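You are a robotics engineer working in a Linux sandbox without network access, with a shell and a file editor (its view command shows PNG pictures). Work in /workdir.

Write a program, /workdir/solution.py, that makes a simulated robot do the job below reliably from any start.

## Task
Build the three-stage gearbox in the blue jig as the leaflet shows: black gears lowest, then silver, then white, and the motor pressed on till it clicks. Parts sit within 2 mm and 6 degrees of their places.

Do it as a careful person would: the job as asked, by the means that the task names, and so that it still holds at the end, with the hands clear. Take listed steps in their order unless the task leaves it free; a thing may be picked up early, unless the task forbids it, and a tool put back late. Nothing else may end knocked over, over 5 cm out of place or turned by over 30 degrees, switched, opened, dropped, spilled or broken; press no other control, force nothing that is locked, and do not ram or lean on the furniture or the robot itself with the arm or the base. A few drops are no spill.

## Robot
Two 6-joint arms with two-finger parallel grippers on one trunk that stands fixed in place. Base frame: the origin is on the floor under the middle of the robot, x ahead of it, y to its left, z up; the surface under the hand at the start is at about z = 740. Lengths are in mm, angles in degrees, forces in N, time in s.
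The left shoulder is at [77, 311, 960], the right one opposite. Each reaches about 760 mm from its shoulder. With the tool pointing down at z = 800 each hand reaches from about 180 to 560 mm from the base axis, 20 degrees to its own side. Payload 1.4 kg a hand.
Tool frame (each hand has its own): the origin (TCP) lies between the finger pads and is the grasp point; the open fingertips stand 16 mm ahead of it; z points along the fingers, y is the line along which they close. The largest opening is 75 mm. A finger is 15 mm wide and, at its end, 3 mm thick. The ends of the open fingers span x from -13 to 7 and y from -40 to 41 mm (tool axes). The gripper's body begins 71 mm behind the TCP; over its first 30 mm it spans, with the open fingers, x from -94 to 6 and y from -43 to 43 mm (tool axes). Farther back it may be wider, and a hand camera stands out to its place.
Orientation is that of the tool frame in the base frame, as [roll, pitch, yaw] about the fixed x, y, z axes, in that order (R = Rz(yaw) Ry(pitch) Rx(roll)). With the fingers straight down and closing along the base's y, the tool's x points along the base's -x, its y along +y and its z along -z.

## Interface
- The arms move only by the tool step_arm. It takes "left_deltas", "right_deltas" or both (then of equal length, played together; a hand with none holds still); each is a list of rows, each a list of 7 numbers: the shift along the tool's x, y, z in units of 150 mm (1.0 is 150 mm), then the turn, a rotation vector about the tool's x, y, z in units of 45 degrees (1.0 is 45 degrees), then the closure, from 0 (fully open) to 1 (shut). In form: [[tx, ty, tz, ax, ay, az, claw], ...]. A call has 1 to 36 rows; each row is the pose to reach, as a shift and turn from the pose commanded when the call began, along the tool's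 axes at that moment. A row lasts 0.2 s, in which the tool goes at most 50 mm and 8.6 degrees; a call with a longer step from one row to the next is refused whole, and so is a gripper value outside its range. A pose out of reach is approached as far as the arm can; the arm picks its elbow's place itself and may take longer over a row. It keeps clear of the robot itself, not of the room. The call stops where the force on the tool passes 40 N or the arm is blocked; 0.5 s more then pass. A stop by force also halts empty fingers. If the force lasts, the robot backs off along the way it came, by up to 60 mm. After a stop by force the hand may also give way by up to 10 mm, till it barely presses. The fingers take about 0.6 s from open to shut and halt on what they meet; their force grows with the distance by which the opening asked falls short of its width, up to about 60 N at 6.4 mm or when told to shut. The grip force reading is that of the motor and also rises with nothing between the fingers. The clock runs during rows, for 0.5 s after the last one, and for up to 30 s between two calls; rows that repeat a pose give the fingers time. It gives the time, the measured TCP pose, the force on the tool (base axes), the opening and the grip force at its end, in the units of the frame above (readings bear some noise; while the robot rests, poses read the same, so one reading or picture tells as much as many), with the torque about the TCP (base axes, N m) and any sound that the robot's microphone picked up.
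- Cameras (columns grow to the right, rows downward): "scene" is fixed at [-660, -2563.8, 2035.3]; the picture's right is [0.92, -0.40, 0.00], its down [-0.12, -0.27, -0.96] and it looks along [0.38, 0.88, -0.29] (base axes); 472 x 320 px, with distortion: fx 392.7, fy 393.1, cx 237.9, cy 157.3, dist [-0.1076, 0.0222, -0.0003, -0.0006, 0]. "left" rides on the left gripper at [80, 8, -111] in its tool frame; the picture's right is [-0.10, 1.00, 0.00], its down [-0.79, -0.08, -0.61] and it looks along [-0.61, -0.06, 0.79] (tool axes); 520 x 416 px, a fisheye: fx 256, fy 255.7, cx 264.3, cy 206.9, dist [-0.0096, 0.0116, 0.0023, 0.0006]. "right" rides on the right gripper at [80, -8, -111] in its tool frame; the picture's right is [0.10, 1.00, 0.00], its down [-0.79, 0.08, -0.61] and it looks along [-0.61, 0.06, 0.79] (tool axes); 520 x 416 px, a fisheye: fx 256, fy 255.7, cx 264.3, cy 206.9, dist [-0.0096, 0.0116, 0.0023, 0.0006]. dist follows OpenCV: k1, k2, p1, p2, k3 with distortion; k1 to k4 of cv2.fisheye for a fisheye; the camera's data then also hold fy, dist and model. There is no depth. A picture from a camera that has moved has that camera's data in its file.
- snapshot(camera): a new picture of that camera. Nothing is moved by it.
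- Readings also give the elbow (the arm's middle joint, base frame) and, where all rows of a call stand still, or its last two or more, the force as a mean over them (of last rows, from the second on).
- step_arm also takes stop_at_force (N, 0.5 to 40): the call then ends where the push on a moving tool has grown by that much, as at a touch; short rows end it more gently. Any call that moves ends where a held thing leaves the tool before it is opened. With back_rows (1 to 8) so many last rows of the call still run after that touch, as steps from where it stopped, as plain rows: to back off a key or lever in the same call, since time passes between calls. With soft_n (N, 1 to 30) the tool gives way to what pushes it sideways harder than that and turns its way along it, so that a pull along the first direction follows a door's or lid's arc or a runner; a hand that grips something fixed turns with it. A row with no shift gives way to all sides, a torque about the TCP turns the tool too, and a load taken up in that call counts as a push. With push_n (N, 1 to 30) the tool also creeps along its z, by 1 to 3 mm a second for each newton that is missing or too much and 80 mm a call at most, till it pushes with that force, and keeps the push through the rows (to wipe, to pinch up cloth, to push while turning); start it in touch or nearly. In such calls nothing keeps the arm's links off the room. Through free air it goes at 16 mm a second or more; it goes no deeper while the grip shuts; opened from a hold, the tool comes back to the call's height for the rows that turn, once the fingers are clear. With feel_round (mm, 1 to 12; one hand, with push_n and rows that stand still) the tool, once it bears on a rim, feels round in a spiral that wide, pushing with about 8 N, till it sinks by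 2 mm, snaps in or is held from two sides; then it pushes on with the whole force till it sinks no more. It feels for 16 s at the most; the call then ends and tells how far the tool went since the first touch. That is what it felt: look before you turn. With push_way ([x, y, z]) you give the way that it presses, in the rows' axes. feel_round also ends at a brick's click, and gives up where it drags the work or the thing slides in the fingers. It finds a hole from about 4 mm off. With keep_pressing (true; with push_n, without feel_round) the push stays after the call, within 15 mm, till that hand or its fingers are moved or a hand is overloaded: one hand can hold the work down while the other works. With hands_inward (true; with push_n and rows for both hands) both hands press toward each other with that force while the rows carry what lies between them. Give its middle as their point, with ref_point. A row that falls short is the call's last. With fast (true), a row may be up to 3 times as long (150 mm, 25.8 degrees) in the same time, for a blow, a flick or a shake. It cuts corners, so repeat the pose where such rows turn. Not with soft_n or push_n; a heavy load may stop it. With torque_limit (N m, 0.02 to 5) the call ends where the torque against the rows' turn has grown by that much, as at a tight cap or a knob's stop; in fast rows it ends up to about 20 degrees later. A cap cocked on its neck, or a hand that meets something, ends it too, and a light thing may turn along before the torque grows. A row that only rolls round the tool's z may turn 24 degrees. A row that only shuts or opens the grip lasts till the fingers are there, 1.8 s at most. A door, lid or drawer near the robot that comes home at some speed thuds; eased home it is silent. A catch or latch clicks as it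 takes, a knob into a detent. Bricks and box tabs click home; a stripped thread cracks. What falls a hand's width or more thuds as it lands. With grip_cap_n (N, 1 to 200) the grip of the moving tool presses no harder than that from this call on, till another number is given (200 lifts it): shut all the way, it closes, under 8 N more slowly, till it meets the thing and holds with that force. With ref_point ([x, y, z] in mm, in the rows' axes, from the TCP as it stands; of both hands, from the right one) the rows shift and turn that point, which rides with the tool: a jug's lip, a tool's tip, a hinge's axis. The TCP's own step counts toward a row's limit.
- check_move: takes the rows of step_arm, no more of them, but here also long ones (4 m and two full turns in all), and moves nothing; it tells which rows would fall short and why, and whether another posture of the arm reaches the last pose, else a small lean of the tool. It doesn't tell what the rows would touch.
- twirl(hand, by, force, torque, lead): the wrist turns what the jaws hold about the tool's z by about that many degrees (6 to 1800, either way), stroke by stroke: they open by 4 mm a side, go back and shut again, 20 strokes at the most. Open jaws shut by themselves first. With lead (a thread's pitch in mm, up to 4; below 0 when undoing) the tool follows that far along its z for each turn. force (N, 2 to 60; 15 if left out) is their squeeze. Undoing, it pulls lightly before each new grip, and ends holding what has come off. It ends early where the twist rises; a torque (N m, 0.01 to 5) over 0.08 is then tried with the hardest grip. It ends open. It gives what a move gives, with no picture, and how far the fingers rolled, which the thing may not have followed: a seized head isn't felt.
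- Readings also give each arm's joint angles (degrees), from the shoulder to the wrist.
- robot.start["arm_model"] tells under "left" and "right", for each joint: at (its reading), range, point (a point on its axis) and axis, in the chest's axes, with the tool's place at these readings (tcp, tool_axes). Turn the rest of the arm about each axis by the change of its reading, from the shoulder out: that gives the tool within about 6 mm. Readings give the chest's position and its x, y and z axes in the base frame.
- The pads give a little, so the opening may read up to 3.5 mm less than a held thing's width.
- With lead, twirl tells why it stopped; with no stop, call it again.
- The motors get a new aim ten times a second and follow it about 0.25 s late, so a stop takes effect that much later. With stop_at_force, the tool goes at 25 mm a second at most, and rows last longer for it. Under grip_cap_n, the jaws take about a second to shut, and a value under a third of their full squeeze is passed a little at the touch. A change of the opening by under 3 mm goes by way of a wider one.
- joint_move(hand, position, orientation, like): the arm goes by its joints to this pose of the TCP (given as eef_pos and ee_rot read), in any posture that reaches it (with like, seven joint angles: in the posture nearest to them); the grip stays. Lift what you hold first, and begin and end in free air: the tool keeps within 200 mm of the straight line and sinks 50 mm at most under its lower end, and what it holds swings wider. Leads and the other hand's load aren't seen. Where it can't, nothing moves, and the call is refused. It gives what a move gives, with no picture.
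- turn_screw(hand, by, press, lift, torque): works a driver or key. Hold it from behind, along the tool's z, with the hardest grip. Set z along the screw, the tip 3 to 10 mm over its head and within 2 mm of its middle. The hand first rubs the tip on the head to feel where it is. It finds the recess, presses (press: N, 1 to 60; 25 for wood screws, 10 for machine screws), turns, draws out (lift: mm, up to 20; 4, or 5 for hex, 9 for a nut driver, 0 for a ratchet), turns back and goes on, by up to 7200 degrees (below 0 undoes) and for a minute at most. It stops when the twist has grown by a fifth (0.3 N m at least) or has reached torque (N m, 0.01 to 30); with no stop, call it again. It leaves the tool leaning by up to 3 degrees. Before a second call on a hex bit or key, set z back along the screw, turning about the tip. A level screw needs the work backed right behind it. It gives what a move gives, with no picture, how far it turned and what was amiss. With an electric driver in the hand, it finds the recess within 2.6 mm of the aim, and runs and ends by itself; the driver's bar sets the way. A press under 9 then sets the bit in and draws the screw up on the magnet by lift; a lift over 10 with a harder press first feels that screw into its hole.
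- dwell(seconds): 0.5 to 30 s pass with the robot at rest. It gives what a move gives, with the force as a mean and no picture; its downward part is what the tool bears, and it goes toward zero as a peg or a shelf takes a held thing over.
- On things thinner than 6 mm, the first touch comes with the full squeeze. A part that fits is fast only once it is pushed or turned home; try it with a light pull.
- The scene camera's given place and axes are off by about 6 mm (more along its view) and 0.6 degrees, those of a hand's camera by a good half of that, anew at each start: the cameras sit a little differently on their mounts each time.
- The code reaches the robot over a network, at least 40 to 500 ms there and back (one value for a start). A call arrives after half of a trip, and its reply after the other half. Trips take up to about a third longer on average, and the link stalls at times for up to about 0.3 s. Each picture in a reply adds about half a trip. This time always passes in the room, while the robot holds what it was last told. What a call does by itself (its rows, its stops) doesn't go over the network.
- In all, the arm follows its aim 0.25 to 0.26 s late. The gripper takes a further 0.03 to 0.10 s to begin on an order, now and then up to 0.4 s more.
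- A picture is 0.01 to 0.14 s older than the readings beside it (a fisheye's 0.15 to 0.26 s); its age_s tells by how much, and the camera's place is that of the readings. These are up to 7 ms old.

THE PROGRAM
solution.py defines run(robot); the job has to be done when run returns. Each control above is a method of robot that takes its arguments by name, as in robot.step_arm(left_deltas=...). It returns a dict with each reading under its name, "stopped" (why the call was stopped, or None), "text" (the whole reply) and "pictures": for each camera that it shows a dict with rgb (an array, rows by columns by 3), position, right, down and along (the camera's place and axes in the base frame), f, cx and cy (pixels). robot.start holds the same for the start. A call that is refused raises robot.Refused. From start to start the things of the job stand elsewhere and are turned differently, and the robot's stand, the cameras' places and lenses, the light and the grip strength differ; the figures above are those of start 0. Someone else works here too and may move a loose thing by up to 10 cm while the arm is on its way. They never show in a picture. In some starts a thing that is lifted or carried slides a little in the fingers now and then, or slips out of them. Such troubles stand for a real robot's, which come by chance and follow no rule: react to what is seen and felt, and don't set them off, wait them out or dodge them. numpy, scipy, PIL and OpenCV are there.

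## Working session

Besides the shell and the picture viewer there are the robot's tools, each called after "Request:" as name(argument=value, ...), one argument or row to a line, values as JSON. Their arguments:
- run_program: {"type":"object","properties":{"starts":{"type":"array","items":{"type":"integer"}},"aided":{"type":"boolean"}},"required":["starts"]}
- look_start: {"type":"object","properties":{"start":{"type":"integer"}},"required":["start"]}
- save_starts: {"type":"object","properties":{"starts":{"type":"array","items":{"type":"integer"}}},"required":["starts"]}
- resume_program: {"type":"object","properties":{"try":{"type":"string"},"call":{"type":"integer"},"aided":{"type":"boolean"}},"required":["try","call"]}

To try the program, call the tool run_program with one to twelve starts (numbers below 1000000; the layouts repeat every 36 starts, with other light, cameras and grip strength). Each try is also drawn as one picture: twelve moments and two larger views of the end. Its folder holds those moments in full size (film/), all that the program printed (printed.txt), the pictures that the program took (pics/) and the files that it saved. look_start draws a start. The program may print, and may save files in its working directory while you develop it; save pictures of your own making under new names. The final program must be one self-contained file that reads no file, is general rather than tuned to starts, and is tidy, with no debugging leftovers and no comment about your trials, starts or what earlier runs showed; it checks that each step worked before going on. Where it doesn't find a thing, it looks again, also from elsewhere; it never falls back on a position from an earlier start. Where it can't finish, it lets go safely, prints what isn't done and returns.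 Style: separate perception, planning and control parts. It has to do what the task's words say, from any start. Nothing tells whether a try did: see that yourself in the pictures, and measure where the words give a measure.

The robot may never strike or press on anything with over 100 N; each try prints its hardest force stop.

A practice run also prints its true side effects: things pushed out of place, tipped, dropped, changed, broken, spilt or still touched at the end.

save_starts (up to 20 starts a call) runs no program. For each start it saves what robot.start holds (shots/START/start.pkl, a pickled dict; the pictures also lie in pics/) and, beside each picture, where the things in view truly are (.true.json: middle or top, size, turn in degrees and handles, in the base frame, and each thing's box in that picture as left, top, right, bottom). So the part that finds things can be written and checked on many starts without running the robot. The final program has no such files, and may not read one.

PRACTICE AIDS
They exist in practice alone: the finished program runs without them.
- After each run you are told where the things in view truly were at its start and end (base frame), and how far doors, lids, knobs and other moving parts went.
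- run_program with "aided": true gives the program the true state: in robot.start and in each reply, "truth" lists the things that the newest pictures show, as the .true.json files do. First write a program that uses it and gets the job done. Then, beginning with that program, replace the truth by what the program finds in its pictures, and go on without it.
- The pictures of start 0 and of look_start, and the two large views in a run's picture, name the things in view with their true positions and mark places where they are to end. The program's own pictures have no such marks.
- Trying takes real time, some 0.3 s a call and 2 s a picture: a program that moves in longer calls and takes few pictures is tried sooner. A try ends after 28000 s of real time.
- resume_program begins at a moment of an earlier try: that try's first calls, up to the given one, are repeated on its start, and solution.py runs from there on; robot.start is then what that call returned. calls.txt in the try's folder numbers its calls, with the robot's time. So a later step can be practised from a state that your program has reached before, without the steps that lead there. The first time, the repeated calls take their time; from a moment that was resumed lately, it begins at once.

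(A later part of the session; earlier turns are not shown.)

```bash
cd /workdir; cat src/24_bench.py src/25_search.py src/30_space.py
```

```text
class Table:
    """The outline of the mat, as far as it has been seen."""

    def __init__(self):
        self.corners = np.zeros((0, 2))

    def widen(self, points):
        points = np.float32(np.vstack([self.corners, points]))
        if len(points):
            self.corners = cv2.approxPolyDP(cv2.convexHull(points), 2, True)[:, 0]

    def margin(self, points):
        """How far points lie within the outline."""
        sides = np.roll(self.corners, -1, 0) - self.corners
        margins = [(points[..., :2] - corner) @ (side[::-1] * (-1, 1) / length(side)) for corner, side in zip(self.corners, sides)]
        return np.min(margins + [np.full(points.shape[:-1], np.inf)], 0)


class Bench:
    """The things that are known, kept up to date together with the arms' calibrations."""
    UPRIGHT, TILTED = np.array([6, 6, .3, .3, .3, 12]), np.array([6, 6, 3, 10, 10, 15])
    SLACK = np.diag([.2 ** 2] * 3 + [.05 ** 2] * 3)

    def __init__(self):
        self.belief = Belief()
        self.things = []
        self.table = Table()

    def add(self, thing, spread):
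        self.things.append(thing)
        self.belief.reset(thing, np.diag(np.square(spread)))
        return thing

    def forget(self, thing):
        self.things.remove(thing)
        self.belief.drop(thing)

    def loosen(self, thing, spread):
        """Allows for a thing's having moved by about that twist."""
        self.belief.derive(thing, self.belief.rows((thing, np.eye(6))), np.diag(np.square(spread)))

    def lacks(self, kind):
        return sum(thing.kind is kind for thing in self.things) < kind.count

    def loose_parts(self):
        return [thing for thing in self.things if thing.kind in PARTS and not thing.fitted and not thing.holder]

    def around(self, thing, reach=70):
        return [other for other in self.things if other is not thing and
                length(other.middle() - thing.middle()) < other.kind.shape.extent + thing.kind.shape.extent + reach]

    def overlaps(self, thing):
        points = apply(thing.pose, np.vstack([thing.kind.shape.rims, thing.kind.shape.middle]))
        return any(other.kind in PARTS + [JIG] and other.kind.shape.distance(apply(inverse(other.pose), points)).min() < -4
                   for other in self.around(thing, 0))

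    def floor(self, point):
        """The height of the flat surface under a point."""
        heights = [TABLE]
        for thing in self.things:
            if thing.kind in (JIG, KIT_PLATE, TRAY):
                base = next(piece for piece in thing.kind.shape.pieces if isinstance(piece, Box))
                if base.distance(apply(inverse(thing.pose), point) * (1, 1, 0)) <= 0:
                    heights.append(TABLE + base.top)
        return max(heights)

    def seen_from(self, picture, thing):
        """The rows that give a thing's twist relative to a camera."""
        origin = thing.pose[:3, 3]
        return self.belief.rows(*thing.terms(origin), (picture.sensor, -picture.sensor.camera_jacobian(picture, origin)))

    def fit(self, picture, thing, spread=np.zeros(6)):
        """Fits a thing to a picture, allowing it a further spread, and learns nothing from it."""
        picture.place()
        prior = self.belief.spread(self.seen_from(picture, thing)) + self.SLACK + np.diag(np.square(spread))
        return fit_edges(picture, thing, prior, self.around(thing))

    def observe(self, picture, thing):
        """Fits a thing to a picture and, if it is there, learns from that."""
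        fit = self.fit(picture, thing)
        if fit.good:
            self.belief.update(self.seen_from(picture, thing), fit.measured, fit.noise)
            picture.place()
        return fit.good

    def take(self, thing, sensor):
        """The fingers have closed on a thing: they centre it and square its axis to their pads."""
        tool, origin = sensor.present_tool(), thing.pose[:3, 3]
        rows = self.belief.rows(*thing.terms(origin), (sensor, -sensor.tool_jacobian(sensor.q, sensor.play, origin)))
        rows = turned(tool).T @ rows
        rows[[1, 3, 5]] = 0
        place = inverse(tool) @ thing.pose
        axis = place[:3, 2]
        place = nudged(place, np.r_[0, -place[1, 3], 0, np.cross(axis, axis * (1, 0, 1)) / RAD])
        thing.place, thing.holder, thing.fitted = place, sensor, False
        level = np.cross((0, 1, 0), tool[2, :3])
        noise = np.diag([.15, .15, .15, .5, 1, .5]) ** 2
        noise[:3, :3] += 2 ** 2 * np.outer(level, level)
        noise[3:, 3:] += 4 ** 2 * np.outer(axis, axis)
        self.belief.derive(thing, rows, noise)

    def touch(self, thing, base, height):
        """A held thing has come to rest at a height, which rises and falls with that of its base."""
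        origin = thing.pose[:3, 3]
        rows = self.belief.rows(*thing.terms(origin)) - (self.belief.rows(*base.terms(origin)) if base else 0)
        self.belief.update(rows[2:3], np.clip([height - origin[2]], -3, 3), np.eye(1) * 0.6 ** 2)

    def put(self, thing, base, offset, spread):
        """A thing lies at an offset from another one, give or take the spread."""
        thing.place, thing.holder, thing.fitted = base.pose @ offset, None, True
        self.belief.derive(thing, self.belief.rows(*base.terms(thing.place[:3, 3])), np.diag(np.square(spread)))


def resting_attitudes(kind):
    """The ways in which a kind of thing can rest, as rotations."""
    upright = [turn('z', yaw) for yaw in kind.yaws(15 if kind.period == 180 else 360)]
    return upright + [turn('z', way) @ turn('y', tilt) @ turn('z', yaw) for tilt in kind.tilts
                      for way in range(0, 180 if tilt == 90 else 360, 30) for yaw in kind.yaws(45 if kind.period == 180 else 360)]


@dataclass(eq=False)
class Guess:
    """A thing that may lie in a picture, its gain in all pictures, and its gain for each pixel."""
    thing: Thing
    sight: Sight
    gain: float = 0.0
    density: float = 0.0
    rivals: list = None

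    @property
    def upright(self):
        return tilt_of(self.thing.pose) < 5


class Finder:
    """Finds things in pictures by trying their shapes on the colours that nothing else explains."""
    LEAST_DENSITY, TILT_DOUBT = 0.7, 0.9

    def __init__(self, bench, pictures):
        self.bench, self.sights = bench, [Sight(picture) for picture in pictures]
        self.adopted = {}
        bench.table.widen(np.vstack([sight.mat_points() for sight in self.sights]))
        for sight in self.sights:
            sight.keep_within(bench.table)
        loose = bench.loose_parts()
        for thing in bench.things:
            if thing not in loose:
                self.explain(thing)
        for part in loose:
            if self.gone(part):
                bench.forget(part)
        for part in bench.loose_parts():
            self.explain(part)

    def explain(self, thing):
        for sight in self.sights:
            sight.explain(thing)

    def gone(self, part):
        """Whether a part is missing from a place that is in plain view."""
        gain = covered = 0
        for sight in self.sights:
            picture = sight.picture
            if length(part.middle() - picture.eye) < 300 and picture.shows(apply(part.pose, part.kind.shape.rims), 5).all():
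                match = sight.match(part, int(8 / picture.pixel_size(part.middle())))
                gain, covered = gain + match[0], covered + match[1]
        return covered > 60 and gain < 0.1 * covered

    def rested(self, kind, attitude, picture, pixel):
        """A thing that rests in an attitude with its middle at a pixel."""
        middle = apply(attitude, kind.shape.middle)
        above = middle[2] - apply(attitude, kind.shape.rims)[:, 2].min()
        point = picture.at_height(pixel, TABLE + 3 + above)
        point = picture.at_height(pixel, self.bench.floor(point) + above)
        return Thing(kind, shift(*(point - middle)) @ attitude)

    def guesses(self, kinds):
        """Lays each kind upright on each patch, and keeps one guess of a kind for each place."""
        materials = {piece.material for kind in kinds for piece in kind.shape.pieces} - {'mirror'}
        options = []
        for sight in self.sights:
            for pixel, area, span in sight.blobs(materials):
                scale = sight.picture.pixel_size(sight.picture.at_height(pixel, TABLE + 15))
                for kind in kinds:
                    if area * scale ** 2 > 0.7 * min(kind.shape.radius, 45) ** 2:
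                        gain, covered, middle = sight.match(self.rested(kind, np.eye(4), sight.picture, pixel), span // 2 + 2)
                        if gain > 0.1 * covered > 0:
                            options.append(Guess(self.rested(kind, np.eye(4), sight.picture, middle), sight, gain))
        kept = []
        for guess in sorted(options, key=lambda option: -option.gain):
            thing = guess.thing
            if not any(other.thing.kind is thing.kind and length(other.thing.middle() - thing.middle()) < 10 for other in kept):
                kept.append(guess)
        return kept

    def weigh(self, guess):
        gain, covered = np.sum([sight.match(guess.thing, 2)[:2] for sight in self.sights], 0)
        guess.gain, guess.density = gain, gain / (covered + 10)

    def try_attitudes(self, guess):
        """The guess in the attitude that fits best, with the next best ones as its rivals."""
        kind, picture = guess.thing.kind, guess.sight.picture
        pixel = picture.project(guess.thing.middle())
        slack = int(0.3 * kind.shape.radius / picture.pixel_size(guess.thing.middle())) + 1
        options = []
        for attitude in resting_attitudes(kind):
            gain, _, middle = guess.sight.match(self.rested(kind, attitude, picture, pixel), slack)
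            options.append(Guess(self.rested(kind, attitude, picture, middle), guess.sight, gain))
        options.sort(key=lambda option: -option.gain)
        options = [o for o in options if o.upright][:2] + [o for o in options if not o.upright][:4]
        for option in options:
            self.weigh(option)
            option.rivals = options
        return max(options, key=lambda option: option.gain * (1 if option.upright else self.TILT_DOUBT))

    def find(self, kinds):
        """Adds the things of those kinds that are seen and not yet known, the surest first."""
        kinds = [kind for kind in kinds if self.bench.lacks(kind)]
        guesses, found = self.guesses(kinds) if kinds else [], []
        for guess in guesses:
            self.weigh(guess)
        while guesses:
            guess = max(guesses, key=lambda option: option.gain)
            guesses.remove(guess)
            if not self.bench.lacks(guess.thing.kind) or self.bench.overlaps(guess.thing):
                continue
            if not guess.rivals:
                guesses.append(self.try_attitudes(guess))
            elif guess.density > self.LEAST_DENSITY and (guess.thing.kind is not PLANET or self.outlined(guess)):
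                found.append(self.adopt(guess))
                for other in guesses:
                    if length(other.thing.middle() - guess.thing.middle()) < 100:
                        self.weigh(other)
        return found

    def outlined(self, guess):
        """Whether a guess has sharp edges, which a shadow lacks."""
        prior, others = np.diag([1.5, 1.5, 1, 1, 1, 1]) ** 2, self.bench.around(guess.thing)
        return any(fit_edges(guess.sight.picture, rival.thing, prior, others).support > 0.6 for rival in guess.rivals[:2])

    def adopt(self, guess):
        thing = self.bench.add(guess.thing, Bench.UPRIGHT if guess.upright else Bench.TILTED)
        thing.shade = np.percentile(np.concatenate([sight.brightness(thing) for sight in self.sights] + [[0]]), 60)
        self.adopted[thing] = guess
        self.explain(thing)
        return thing

    def find_parts(self):
        return self.find(LARGE_PARTS) + self.find(SMALL_PARTS)

    def find_near(self, kind, point):
        """Adds the thing of a kind that lies close to a point, and returns it, if there is one."""
        sight, picture = self.sights[0], self.sights[0].picture
        thing = self.rested(kind, np.eye(4), picture, picture.project(point))
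        pixel = sight.match(thing, int(18 / picture.pixel_size(point)))[2]
        guess = self.try_attitudes(Guess(self.rested(kind, np.eye(4), picture, pixel), sight))
        if guess.density > self.LEAST_DENSITY and not self.bench.overlaps(guess.thing):
            part = self.adopt(guess)
            if self.sharpen(part):
                return part
            self.bench.forget(part)
        return None

    def sharpen(self, part):
        """Lets its edges decide how a part just found lies. Returns whether they are there."""
        guess, bench = self.adopted[part], self.bench
        picture, options = guess.sight.picture, []
        rivals = [rival for rival in guess.rivals if rival.gain > 0.8 * guess.gain]
        for place, upright in [(rival.thing.place, rival.upright) for rival in rivals]:
            part.place, spread = place, Bench.UPRIGHT if upright else Bench.TILTED
            bench.belief.reset(part, np.diag(spread ** 2))
            fit = bench.fit(picture, part)
            if part.kind.period:
                found = Thing(part.kind, fit.pose)
                yaw = pin_yaw(picture, found) if part.kind.period == 120 else ear_yaw(picture, found, bench.around(part))
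                part.place = fit.pose @ turn('z', yaw)
                fit = bench.fit(picture, part)
            if upright or tilt_of(fit.pose) > 6:
                options.append((fit.support * (1 if upright else self.TILT_DOUBT), part.place, spread))
        if not options:
            return False
        _, part.place, spread = max(options, key=lambda option: option[0])
        bench.belief.reset(part, np.diag(spread ** 2))
        return bench.observe(picture, part)

    def find_flat(self, kind, material, half_sizes, yaws, offset=0.0):
        """Finds a large thing by the rectangle of its colour on the table, offset along its x."""
        cell, low = 5, np.array([100, -900])
        grid = np.dstack([*np.mgrid[low[0]:1100:cell, low[1]:900:cell], np.full((1000 // cell, 1800 // cell), TABLE + 3)])
        total, weight = np.zeros(grid.shape[:2]), np.full(grid.shape[:2], 0.3)
        for sight in self.sights:
            pixels = np.float32(sight.picture.project(grid))
            total += cv2.remap(sight.gain(material) / Sight.MOST_GAIN, pixels, None, cv2.INTER_NEAREST)
            weight += cv2.remap(np.float32(sight.open), pixels, None, cv2.INTER_NEAREST)
        reach = int(length(half_sizes) / cell) + 8
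        around = np.dstack(np.mgrid[-reach:reach + 1, -reach:reach + 1]) * cell
        options = []
        for yaw in yaws:
            beyond = (abs(around @ turn('z', yaw)[:2, :2]) - half_sizes).max(2)
            pattern = np.float32(np.where(beyond < 0, 1, -1) * (abs(beyond) < 24))
            scores = cv2.filter2D(np.float32(total / weight), -1, pattern, borderType=cv2.BORDER_CONSTANT) / abs(pattern).sum()
            options.append((scores.max(), yaw, low + cell * np.array(np.unravel_index(scores.argmax(), scores.shape))))
        score, yaw, point = max(options, key=lambda option: option[0])
        if score > 0.2:
            thing = self.bench.add(Thing(kind, shift(*point, TABLE) @ turn('z', yaw) @ shift(-offset)), [5, 5, .3, .03, .03, 2])
            for sight in sorted(self.sights, key=lambda sight: length(sight.picture.eye - thing.middle()))[:3]:
                if kind is not LEAFLET:
                    self.bench.observe(sight.picture, thing)
            self.explain(thing)

    def find_fixtures(self, jig):
        """Finds what stands about besides the parts. The kit plate lies square to the jig."""
        yaw = heading(jig.pose[:3, 0])
        for kind, *description in ((KIT_PLATE, 'cream', (137, 101), yaw + np.arange(-4, 5, 2)),
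                                   (TRAY, 'blue', (100, 80), range(0, 180, 3)),
                                   (LEAFLET, 'paper', (70, 210), range(-30, 31, 2), -26)):
            if self.bench.lacks(kind):
                self.find_flat(kind, *description)


# ================================================================ planning

@functools.lru_cache(None)
def hand_balls(opening):
    """The hand as balls in the tool frame: rows of x, y, z and radius."""
    balls = []
    for z in (15.5, 12.5, 9, 5, 0, -6, -13, -21, -30, -40):
        far, thick = max(-3 - 1.2 * (Gripper.TIP - z), -66), 3 + 0.42 * (Gripper.TIP - z)
        radius = min(0.5 + 0.15 * (Gripper.TIP - z), thick / 2)
        for x in np.linspace(far + radius, 7 - radius, int((7 - far) / (2.5 + 1.3 * radius)) + 2):
            for y in {radius, thick - radius}:
                balls += [(x, side * (opening / 2 + y), z, radius) for side in (-1, 1)]
    half = max(45, opening / 2 + 42)
    balls += [(x, y, z, 14) for x in (-85, -60, -35, -8) for y in np.linspace(14 - half, half - 14, 6) for z in (-54, -80)]
    balls += [(-44, 0, z, 42) for z in (-110, -140, -170)]
    return np.array(balls + [(82, y, -115, 16) for y in (-8, 8)] + [(x, 0, -125, 14) for x in (15, 40, 60)])


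def arm_balls(chain, q):
    """The links from the shoulder to the wrist as balls in the base frame, for many postures."""
    frames = chain.frames(q)
    joints = [f[..., :3, 3] for f in frames[1:5]]
    centres = [a + (b - a) * t for a, b in zip(joints, joints[1:]) for t in (0, .25, .5, .75)] + [joints[-1]]
    centres = np.stack(centres, -2)
    return np.concatenate([centres, np.full(centres.shape[:-1] + (1,), 48.0)], -1)


def placed(balls, poses):
    """Balls moved by each of many poses."""
    centres = balls[:, :3] @ poses[:, :3, :3].transpose(0, 2, 1) + poses[:, None, :3, 3]
    return np.concatenate([centres, np.broadcast_to(balls[:, 3:], centres.shape[:2] + (1,))], -1)


def clearance(balls, things, limit=30.0):
    """The least distance of each set of balls from the table and the things, up to a limit."""
    flat = balls.reshape(-1, 4)
    gap = np.minimum(flat[:, 2] - flat[:, 3] - TABLE, limit)
    low, high = flat[:, :3].min(0) - flat[:, 3].max() - limit, flat[:, :3].max(0) + flat[:, 3].max() + limit
    for thing in things:
        shape, pose = thing.kind.shape, thing.pose
        rims = apply(pose, shape.rims)
        if (rims.max(0) > low).all() and (rims.min(0) < high).all():
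            outside = np.maximum(rims.min(0) - flat[:, :3], flat[:, :3] - rims.max(0))
            near = np.maximum(np.maximum(outside[:, 0], outside[:, 1]), outside[:, 2]) - flat[:, 3] < gap
            gap[near] = np.minimum(gap[near], shape.distance(apply(inverse(pose), flat[near, :3])) - flat[near, 3])
    return gap.reshape(balls.shape[:-1]).min(-1)


def hand_pose(chain, azimuth, radius, z, pitch, roll=0.0):
    """A tool pose in the arm's own polar terms; pitch leans the fingers outward."""
    return shift(*chain.base[:2]) @ turn('z', azimuth) @ shift(radius, 0, z) @ turn('y', 180 - pitch) @ turn('z', -roll)


def grasp_pose(angle, pitch, lowest):
    """The tool's pose in a part's frame: closing level across its axis, the fingertips reaching
    down to lowest."""
    pitch = np.asarray(pitch, float)
    beside = 4.5 * np.clip(1 - pitch / 50, 0, 1)
    raised = 10 * np.sin(np.maximum(-pitch, 0) * RAD)
    return turn('z', angle) @ shift(-beside, 0, lowest + raised) @ turn('y', 180 - pitch) @ shift(-7, 0, -Gripper.TIP)
```

```bash
cd /workdir; cat src/31_planner.py src/40_arm.py
```

```text
@dataclass
class Plan:
    """Which arm takes a part, the tool's pose in the part's frame, and the pose at which the
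    part is to be set down for a better grip, if it is."""
    cost: float
    arm: object
    grasp: np.ndarray
    relay: np.ndarray = None


class Planner:
    """Rates hand poses by reach, posture and clearance, and chooses grasps and routes by that."""
    ANGLES, PITCHES = np.arange(0, 360, 10), np.array([-10, 0, 8, 15, 22, 29, 36, 42, 47, 51])
    PICK_GAP, RELEASE_GAP = 14, 8
    OUT_OF_QUESTION = 150

    def __init__(self, bench, arms):
        self.bench, self.arms = bench, arms
        self.grasps = {kind: grasp_pose(*np.meshgrid(self.ANGLES, self.PITCHES), kind.grip_height) for kind in PARTS}
        self.fouling = {kind: self.fouls(kind) for kind in PARTS}

    def fouls(self, kind):
        """The cost of each grasp for coming near the part itself elsewhere than at the pads."""
        grasps = shift(z=TABLE + 100) @ self.grasps[kind]
        balls = placed(hand_balls(kind.width + 8), grasps.reshape(-1, 4, 4))
        gap = clearance(balls, [Thing(kind, shift(z=TABLE + 100))], 4).reshape(grasps.shape[:2])
        return np.where(gap > 1.5, (4 - gap) ** 2 / 2, np.inf)

    def obstacles(self, but=None):
        return [thing for thing in self.bench.things if thing is not but and not thing.holder] + [Thing(STAND, np.eye(4))]

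    def posture_costs(self, tools, precise, only=None):
        """The cost of tool poses for each arm. Fitting a part wants a bent elbow and a steep view."""
        costs = []
        for arm in [only] if only else self.arms:
            foot = inverse(arm.sensor.foot())
            q, above = arm.chain.solve(foot @ tools), arm.chain.solve(foot @ shift(z=45) @ tools)
            margin = np.minimum(arm.chain.margin(q), arm.chain.margin(above))
            lean = 180 - tilt_of(tools)
            cost = (q[..., 4] / 30) ** 2 + (q[..., 5] / 65) ** 2 + (np.maximum(22 - margin, 0) / 5) ** 2
            cost += (np.maximum(lean - 38, 0) / 8) ** 2 + (np.maximum(30 - q[..., 2], 0) / 8) ** 2
            if precise:
                cost += ((lean - 10) / 11) ** 2 + (np.maximum(48 - q[..., 2], 0) / 8) ** 2
            costs.append(np.where(margin > 4, cost, np.inf))
        return np.array(costs)

    def costs(self, tools, part, opening, precise=False, only=None):
        """The cost of tool poses for each arm, with the fingers that far open."""
        costs = self.posture_costs(tools, precise, only)
        worth = costs.min(0) < min(costs.min() + 60, np.inf)
        crowding = np.full(worth.shape, np.inf)
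        if worth.any():
            balls = placed(hand_balls(min(opening, Gripper.WIDEST)), tools[worth])
            gap = clearance(balls, self.obstacles(part), 2)
            wanted = np.clip(1.5 + 0.3 * (Gripper.TIP - hand_balls(0)[:, 2]), 0, 8)
            padded = placed(hand_balls(min(opening, Gripper.WIDEST)), shift(z=4) @ tools[worth])
            padded[..., 3] += wanted + 3
            crowding[worth] = (clearance(padded, self.obstacles(part), 0) / 2.5) ** 2 + 6 * np.maximum(1 - gap, 0) ** 2
        return costs + crowding

    @staticmethod
    def best_turn(kind, costs):
        """For each grasp angle, the least cost over the turns that leave the part looking the same."""
        return np.min([np.roll(costs, -k, -1) for k in range(0, 36, int(kind.period) // 10 or 1)], 0)

    def plan(self, part, goal, relays=0):
        """The best way to take a part to a goal pose; each relay so far makes another dearer."""
        kind, grasps = part.kind, self.grasps[part.kind]
        pick = self.costs(part.pose @ grasps, part, kind.width + self.PICK_GAP) + self.fouling[kind]
        pick += np.array([length(part.pose[:3, 3] - arm.tool()[:3, 3]) > 120 for arm in self.arms])[:, None, None]
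        fit = self.best_turn(kind, self.costs(shift(z=3) @ goal @ grasps, part, kind.width + self.RELEASE_GAP, True) + self.fouling[kind])
        plans = [self.cheapest(kind, pick + fit)]
        detour = (12 if kind in (SPINDLE, MOTOR) else 6) * (1 + 2 * relays)
        if plans[0].cost > pick.min() + fit.min() + detour:
            plans += self.relays(part, pick, fit, detour)
        best = min(plans, key=lambda plan: plan.cost)
        if not best.cost < self.OUT_OF_QUESTION:
            raise Setback(f'no grasp reaches the {kind.name}')
        return best

    def cheapest(self, kind, costs, relay=None):
        arm, pitch, angle = np.unravel_index(costs.argmin(), costs.shape)
        return Plan(costs.min(), self.arms[arm], self.grasps[kind][pitch, angle], relay)

    def free_spots(self, part):
        """Places on the bare mat with room for a part."""
        spots = np.dstack(np.mgrid[260:680:40, -400:401:40]).reshape(-1, 2)
        balls = np.c_[spots, np.full(len(spots), TABLE + 10), np.zeros(len(spots))]
        room = np.min([other.kind.shape.distance(apply(inverse(other.pose), balls[:, :3] - (0, 0, 8)))
                       for other in self.obstacles(part)], 0)
        return spots[np.minimum(room, self.bench.table.margin(spots) - 30) > part.kind.shape.radius + 22]

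    def relays(self, part, pick, fit, detour):
        """Plans that set the part down where another grasp, or the other arm, can take over."""
        kind, grasps = part.kind, self.grasps[part.kind]
        rolled = (np.arange(36)[:, None] + np.arange(36)) % 36

        def plan_for(spot, there):
            there = there[..., rolled].transpose(2, 0, 1, 3)
            totals = (there + pick).min((1, 2, 3)) + (there + fit).min((1, 2, 3))
            yaw = totals.argmin()
            plan = self.cheapest(kind, there[yaw] + pick, spot @ turn('z', self.ANGLES[yaw]))
            plan.cost = totals[yaw] + detour
            return plan

        spots = [shift(*spot, TABLE) for spot in self.free_spots(part)]
        spots.sort(key=lambda spot: plan_for(spot, self.posture_costs(spot @ grasps, False)).cost)
        return [plan_for(spot, self.costs(spot @ grasps, part, kind.width + self.PICK_GAP)) for spot in spots[:6]]

    def best_pose(self, arm, part, poses, precise):
        """Of some poses for a held part, the one that suits its arm best."""
        costs = self.costs(poses @ inverse(part.place), part, part.kind.width + self.RELEASE_GAP, precise, arm)
        if not costs.min() < self.OUT_OF_QUESTION:
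            raise Setback(f'the {part.kind.name} lies badly in the hand')
        return poses[costs.argmin()]

    def spare_pose(self, arm, part):
        """A place on the mat where a held part can be set down."""
        poses = shift(*self.free_spots(part).T, TABLE + 3)[:, None] @ turn('z', self.ANGLES[::2])
        poses = poses.reshape(-1, 4, 4)
        poses = poses[self.posture_costs(poses @ inverse(part.place), False, arm)[0].argsort()[:200]]
        return shift(z=-3) @ self.best_pose(arm, part, poses, False)

    def view(self, arm, point, distance, roll=0, pitch=10, off_axis=10):
        """A posture whose camera sees a point from a distance, at an angle off the tool's axis."""
        for lean in range(pitch, pitch + 45, 5):
            tool = turn('z', heading(point - arm.chain.base)) @ turn('y', 180 - lean) @ turn('z', -roll)
            seen = arm.sensor.mount[:3, 3] + distance * turn('y', -off_axis)[:3, 2]
            tool = shift(*point) @ tool @ shift(*-seen)
            q = arm.chain.solve(tool)
            if arm.chain.margin(q) > 8 and tool[2, 3] > TABLE + 110 and self.gaps(arm, [q, q])[0].min() > 25:
                return q
        return None

    def gaps(self, arm, postures):
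        """The clearance of an arm and its load along a joint path, and the tool's travel along it."""
        true = [arm.sensor.true_angles(q) for q in postures]
        path = np.vstack([np.linspace(a, b, int(3 * arm.rows_needed(a, b)) + 2) for a, b in zip(true, true[1:])])
        tools = arm.sensor.foot() @ arm.chain.tool(path)
        balls = [hand_balls(round(max(arm.opening, arm.asked_opening)))]
        for part in self.bench.things:
            if part.holder is arm.sensor:
                balls.append(np.pad(apply(part.place, part.kind.shape.rims[::2]), ((0, 0), (0, 1))))
        obstacles = self.obstacles()
        gaps = np.minimum(clearance(placed(np.vstack(balls), tools), obstacles), clearance(arm_balls(arm.chain, path), obstacles))
        return gaps, np.r_[0, np.cumsum(length(np.diff(tools[:, :3, 3], axis=0)))]

    @staticmethod
    def lifted(arm, q, height, back):
        """A posture with the tool at a height and drawn back toward the shoulder; None if there is none."""
        tool = arm.chain.tool(q)
        outward = (tool[:3, 3] - arm.chain.base) * (1, 1, 0)
        for further in range(0, 120, 10):
            q = arm.chain.solve(shift(*(-(back + further) * outward / length(outward))[:2], height - tool[2, 3]) @ tool)
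            if arm.chain.margin(q) > 6:
                return q
        return None

    def route(self, arm, goal):
        """Joint waypoints to a posture that keep clear of everything; the ends may lie close to things."""
        top = arm.chain.tool(np.array([arm.q, goal]))[:, 2, 3].max()
        routes = [[goal]] + [[self.lifted(arm, q, top + lift, back) for q in (arm.q, goal)] + [goal]
                             for lift, back in ((0, 0), (30, 0), (60, 0), (100, 0), (60, 60), (140, 30), (120, 110), (200, 60))]
        options = []
        for waypoints in routes:
            waypoints = [q for q in waypoints if q is not None]
            gaps, travel = self.gaps(arm, [arm.q] + waypoints)
            wanted = np.minimum(np.minimum(gaps[0] + 0.2 * travel, gaps[-1] + 0.2 * (travel[-1] - travel)) - 2, 26)
            options.append((np.max(wanted - gaps), waypoints))
            if options[-1][0] <= 0:
                break
        lack, waypoints = min(options, key=lambda option: option[0])
        if lack > 18:
            raise Setback('there is no clear way for the arm')
        return waypoints


# ================================================================ control

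class Drive:
    """What an arm's motors have been told, and how far they rest behind it.

    A joint stops short by its friction, against the way it last went, and sags under the load
    in the hand. Both are learnt from the moves, and so is the command itself, which the robot
    changes when a move is stopped or falls short.
    """
    STIFFNESS = np.array([80, 76, 76, 11, 10, 10])
    SAG = np.array([0, -.13, -.12, 0, 0, 0])
    SCATTER = np.array([.15, .35, .5, .3, .2, .15])

    def __init__(self, chain, q):
        self.chain, self.command = chain, q.copy()
        self.friction, self.mass = np.array([.38, 1.38, .88, .68, .6, .68]), 0.0
        self.belief = Belief()
        self.belief.reset(self, np.diag([.1] * 6 + [0] * 7) ** 2)

    def correct(self, change):
        self.friction = self.friction + change[:6]
        self.command = self.command - change[6:12]
        self.mass += change[12]

    def sag(self, q):
        """The lag of each joint under one kilogram in the hand."""
        lever = self.chain.jacobian(q, self.chain.tool(q)[:3, 3])[2] / RAD / 1000
        return 9.81 * lever / self.STIFFNESS / RAD

    def aim(self, q, direction=0):
        """The command under which joints that go in a direction come to rest at q."""
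        return q + self.friction * direction + self.SAG + self.mass * self.sag(q)

    def learn(self, q, direction, lead):
        """Learns from where joints came to rest, under a command that led the present one."""
        went = direction != 0
        rows = np.c_[np.diag(direction), np.eye(6), self.sag(q)]
        residual = np.clip(self.command + lead - self.aim(q, direction), -2.5, 2.5)
        self.belief.update(rows[went], residual[went], np.diag(self.SCATTER[went] ** 2))

    def load(self, mass):
        self.mass = mass
        self.belief.fade(self, slice(12, 13), np.zeros(1), (0.15 * mass) ** 2)

    def lose_track(self, q):
        self.command = self.aim(q)
        self.belief.fade(self, slice(6, 12), np.zeros(6), self.friction ** 2)


class Arm:
    """Moves one arm by joint paths, and leaves its motors slack within their friction."""
    ROW_SHIFT, ROW_TURN, MOST_ROWS = 46.0, 8.0, 36
    PULSE_START, PULSE_GAIN = np.array([.72, 1.6, 1.1, .8, .78, .75]), 0.7
    PULSE_SCATTER = np.array([.12, .3, .35, .09, .07, .1])

    def __init__(self, robot, name, belief):
        self.robot, self.name = robot, name
        self.side = 1 if name == 'left' else -1
        model = robot.start['arm_model'][name]
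        self.chain = Chain(model, np.round(robot.start['chest position']))
        self.q, self.play = self.chain.angles(model['at']), np.zeros(6)
        self.sensor = Sensor(self.chain, self.q, robot.start['pictures'][name], belief)
        self.drive = Drive(self.chain, self.q)
        self.pulse_start = np.tile(self.PULSE_START, (2, 1))
        self.dip_lack, self.asked_opening, self.clicked = 0.2, Gripper.WIDEST, False
        self.read(robot.start)

    def read(self, reply, direction=np.zeros(6)):
        """Takes the angles from a reply, sharpened by the finer reading of the tool's pose."""
        self.reply = reply
        self.opening, self.squeeze = reply[self.name + '_gripper_width'], reply[self.name + '_finger_force']
        q = self.chain.angles(reply[self.name + '_joint angles'])
        roll, pitch, yaw = reply[self.name + '_ee_rot']
        tool = shift(*reply[self.name + '_eef_pos']) @ turn('z', yaw) @ turn('y', pitch) @ turn('x', roll)
        weights = np.array([.4] * 3 + [.7] * 3)
        jacobian = self.chain.jacobian(q, tool[:3, 3]) * weights[:, None]
        error = difference(tool, self.chain.tool(q)) * weights
        q = q + np.linalg.solve(jacobian.T @ jacobian + np.eye(6), jacobian.T @ error)
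        crossed = (q - self.q) * (abs(q - self.q) > 0.12) / Sensor.HALF_PLAY
        self.play = np.where(direction, direction, np.clip(self.play + crossed, -1, 1))
        self.q = q
        self.sensor.moved_to(q, self.play)

    def tool(self):
        """Where the tool truly is."""
        return self.sensor.present_tool()

    def picture(self):
        data = self.robot.snapshot(camera=self.name)['pictures'][self.name]
        return Picture(data, self.sensor, self.play, self.opening)

    def rows_needed(self, start, end):
        poses = self.chain.tool(np.linspace(start, end, 5))
        steps = np.array([difference(b, a) for a, b in zip(poses, poses[1:])])
        return 4 * max(length(steps[:, :3]).max() / self.ROW_SHIFT, length(steps[:, 3:]).max() / self.ROW_TURN)

    def send(self, commands, direction=np.zeros(6), **options):
        """Plays joint commands, one a row, with more rows between those that lie far apart."""
        rows = [self.drive.command]
        for command in commands:
            count = max(1, int(np.ceil(self.rows_needed(rows[-1], command))))
            rows += list(np.linspace(rows[-1], command, count + 1)[1:])
        closure = float(np.clip(1 - self.asked_opening / Gripper.WIDEST, 0, 1))
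        for first in range(1, len(rows), self.MOST_ROWS):
            part = np.array(rows[first:first + self.MOST_ROWS])
            poses = inverse(self.chain.tool(self.drive.command)) @ self.chain.tool(part)
            deltas = [[*map(float, difference(p, np.eye(4)) / np.repeat([150, 45], 3)), closure] for p in poses]
            reply = self.robot.step_arm(**{self.name + '_deltas': deltas}, **options)
            self.clicked |= 'click' in reply['text']
            self.drive.command = part[-1]
            self.read(reply, direction)
            if reply['stopped'] or 'out of reach' in reply['text']:
                self.drive.lose_track(self.q)
                raise Setback(reply['stopped'] or 'a move fell short')

    def follow(self, path, rest=1, free=True):
        """Goes through joint angles, one set a row. Moves in free air teach the drive."""
        commands, previous = [], self.q
        direction, travel = np.zeros(6), np.zeros(6)
        for q in path:
            travel = np.where((q - previous) * travel < 0, 0, travel) + q - previous
            direction = np.where(abs(travel) > 0.1, np.sign(travel), direction)
            if not commands:
                commands.append(self.drive.aim(self.q, direction))
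            commands.append(self.drive.aim(q, direction))
            previous = q
        if abs(path[-1] - self.q).max() > 10:
            self.pulse_start[:] = self.PULSE_START
        lead = direction * self.drive.friction
        direction = direction * (abs(travel) > 0.8)
        self.send(commands + commands[-1:] * rest + [commands[-1] - lead], direction)
        if free and direction.any():
            self.drive.learn(self.q, direction, lead)

    def move(self, *waypoints, speed=0.9, **options):
        """Goes through joint waypoints, gently at the start and at the end."""
        points = np.array([self.q, *waypoints])
        marks = np.cumsum([0] + [self.rows_needed(a, b) + 1e-6 for a, b in zip(points, points[1:])])
        ramp = 3
        count = max(2, int(np.ceil(marks[-1] / speed + ramp - 1)))
        pace = np.minimum(np.minimum(np.arange(count) + 1, count - np.arange(count) - .5), ramp)
        progress = np.cumsum(pace) / pace.sum() * marks[-1]
        self.follow(np.array([np.interp(progress, marks, joint) for joint in points.T]).T, **options)

    def aim(self, tool):
        """The motor angles for a true pose of the tool, approached from here."""
        travel = self.sensor.solve(tool, self.play) - self.q
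        return self.sensor.solve(tool, np.where(abs(travel) > 0.15, np.sign(travel), self.play))

    def glide(self, goal, speed=0.5, **options):
        """Takes the tool to a pose along a straight line."""
        tool = self.tool()
        twist = difference(goal, tool)
        count = int(length(twist[:3]) / 15) + 1
        self.move(*[self.aim(nudged(tool, twist * (k + 1) / count)) for k in range(count)], speed=speed, **options)

    def error(self, goal, point):
        """The twist about a point that would take the tool to a pose."""
        tool = self.tool()
        return carried(point - tool[:3, 3]) @ difference(goal, tool)

    def best_step(self, error, jacobian):
        """The step of those joints whose gain is worth their scatter."""
        scatter = (self.PULSE_SCATTER * length(jacobian.T)) ** 2
        options = [(error @ error, np.zeros(6))]
        for moving in map(np.array, list(itertools.product((False, True), repeat=6))[1:]):
            step = np.zeros(6)
            step[moving] = np.linalg.lstsq(jacobian[:, moving], error, rcond=None)[0]
            options.append((length(error - jacobian @ step) ** 2 + scatter @ (moving * (1 + step ** 2)), step))
        return min(options, key=lambda option: option[0])[1]

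    def settle(self, goal, point, weights, tolerance, tries=7):
        """Brings the tool close to a pose by short pulses, which break a joint loose for a small
        step. The weights turn a twist about the point into a distance; returns what is left."""
        for _ in range(tries):
            error = weights @ self.error(goal, point)
            step = self.best_step(error, weights @ self.chain.jacobian(self.q, point))
            if length(error) < tolerance or not step.any():
                break
            way = np.sign(step)
            wanted = self.q + step + abs(way) * (way - self.play) * Sensor.HALF_PLAY
            if abs(step).max() > 1.2:
                self.move(wanted, speed=0.1)
                continue
            entry = (way > 0).astype(int), np.arange(6)
            pulse = self.drive.aim(self.q) + way * self.pulse_start[entry] + step / self.PULSE_GAIN
            self.send([pulse, pulse, self.drive.aim(wanted)])
            self.pulse_start[entry] += way * np.clip(wanted - self.q, -0.35, 0.35)
        return length(weights @ self.error(goal, point))

    def poise(self, goal, point, height, weights, tolerance, tries):
        """Brings a point in the hand onto the arc along which the shoulder alone would lower the
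        tool to a pose, about that height above it. Returns how far off the arc it stays."""
        arc = self.chain.jacobian(self.q, point)[:, 1]
        arc = arc / arc[2]
        start = nudged(goal, carried(goal[:3, 3] - point) @ arc * height)
        if length(self.error(start, point)[:3]) > 5:
            point = apply(start @ inverse(self.tool()), point)
            self.glide(start, 0.15)
        across = np.eye(6) - np.outer(arc * (1, 1, 0, 1, 1, 1), np.eye(6)[2])
        return self.settle(start, point, np.diag(weights) @ across, tolerance, tries)

    def dip(self, point, depth, free=False):
        """Lowers a point in the hand by the shoulder alone. Friction holds the other joints, so
        the path is known far better than that of a move of all of them."""
        wanted = self.q + np.eye(6)[1] * depth / -self.chain.jacobian(self.q, point)[2, 1]
        step = wanted - self.q + np.eye(6)[1] * self.dip_lack
        self.follow([self.q + step * share for share in (.3, .6, .85, 1)], free=False)
        if free:
            self.dip_lack += np.clip(0.6 * (wanted - self.q)[1], -0.1, 0.3)

    def press(self, point, force):
        """Presses a point in the hand straight down with a force, and lets off again."""
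        torque = -force * self.chain.jacobian(self.q, point)[2] / RAD / 1000
        start = self.drive.aim(self.q, np.eye(6)[1])
        lead = torque / Drive.STIFFNESS / RAD
        self.send([start + lead * share for share in (.3, .6, .85, 1, 1, 1)])
        self.send([self.drive.aim(self.q)])

    def grip(self, opening):
        self.asked_opening = float(np.clip(opening, 0, Gripper.WIDEST))
        self.send([self.drive.command] * 2)
```

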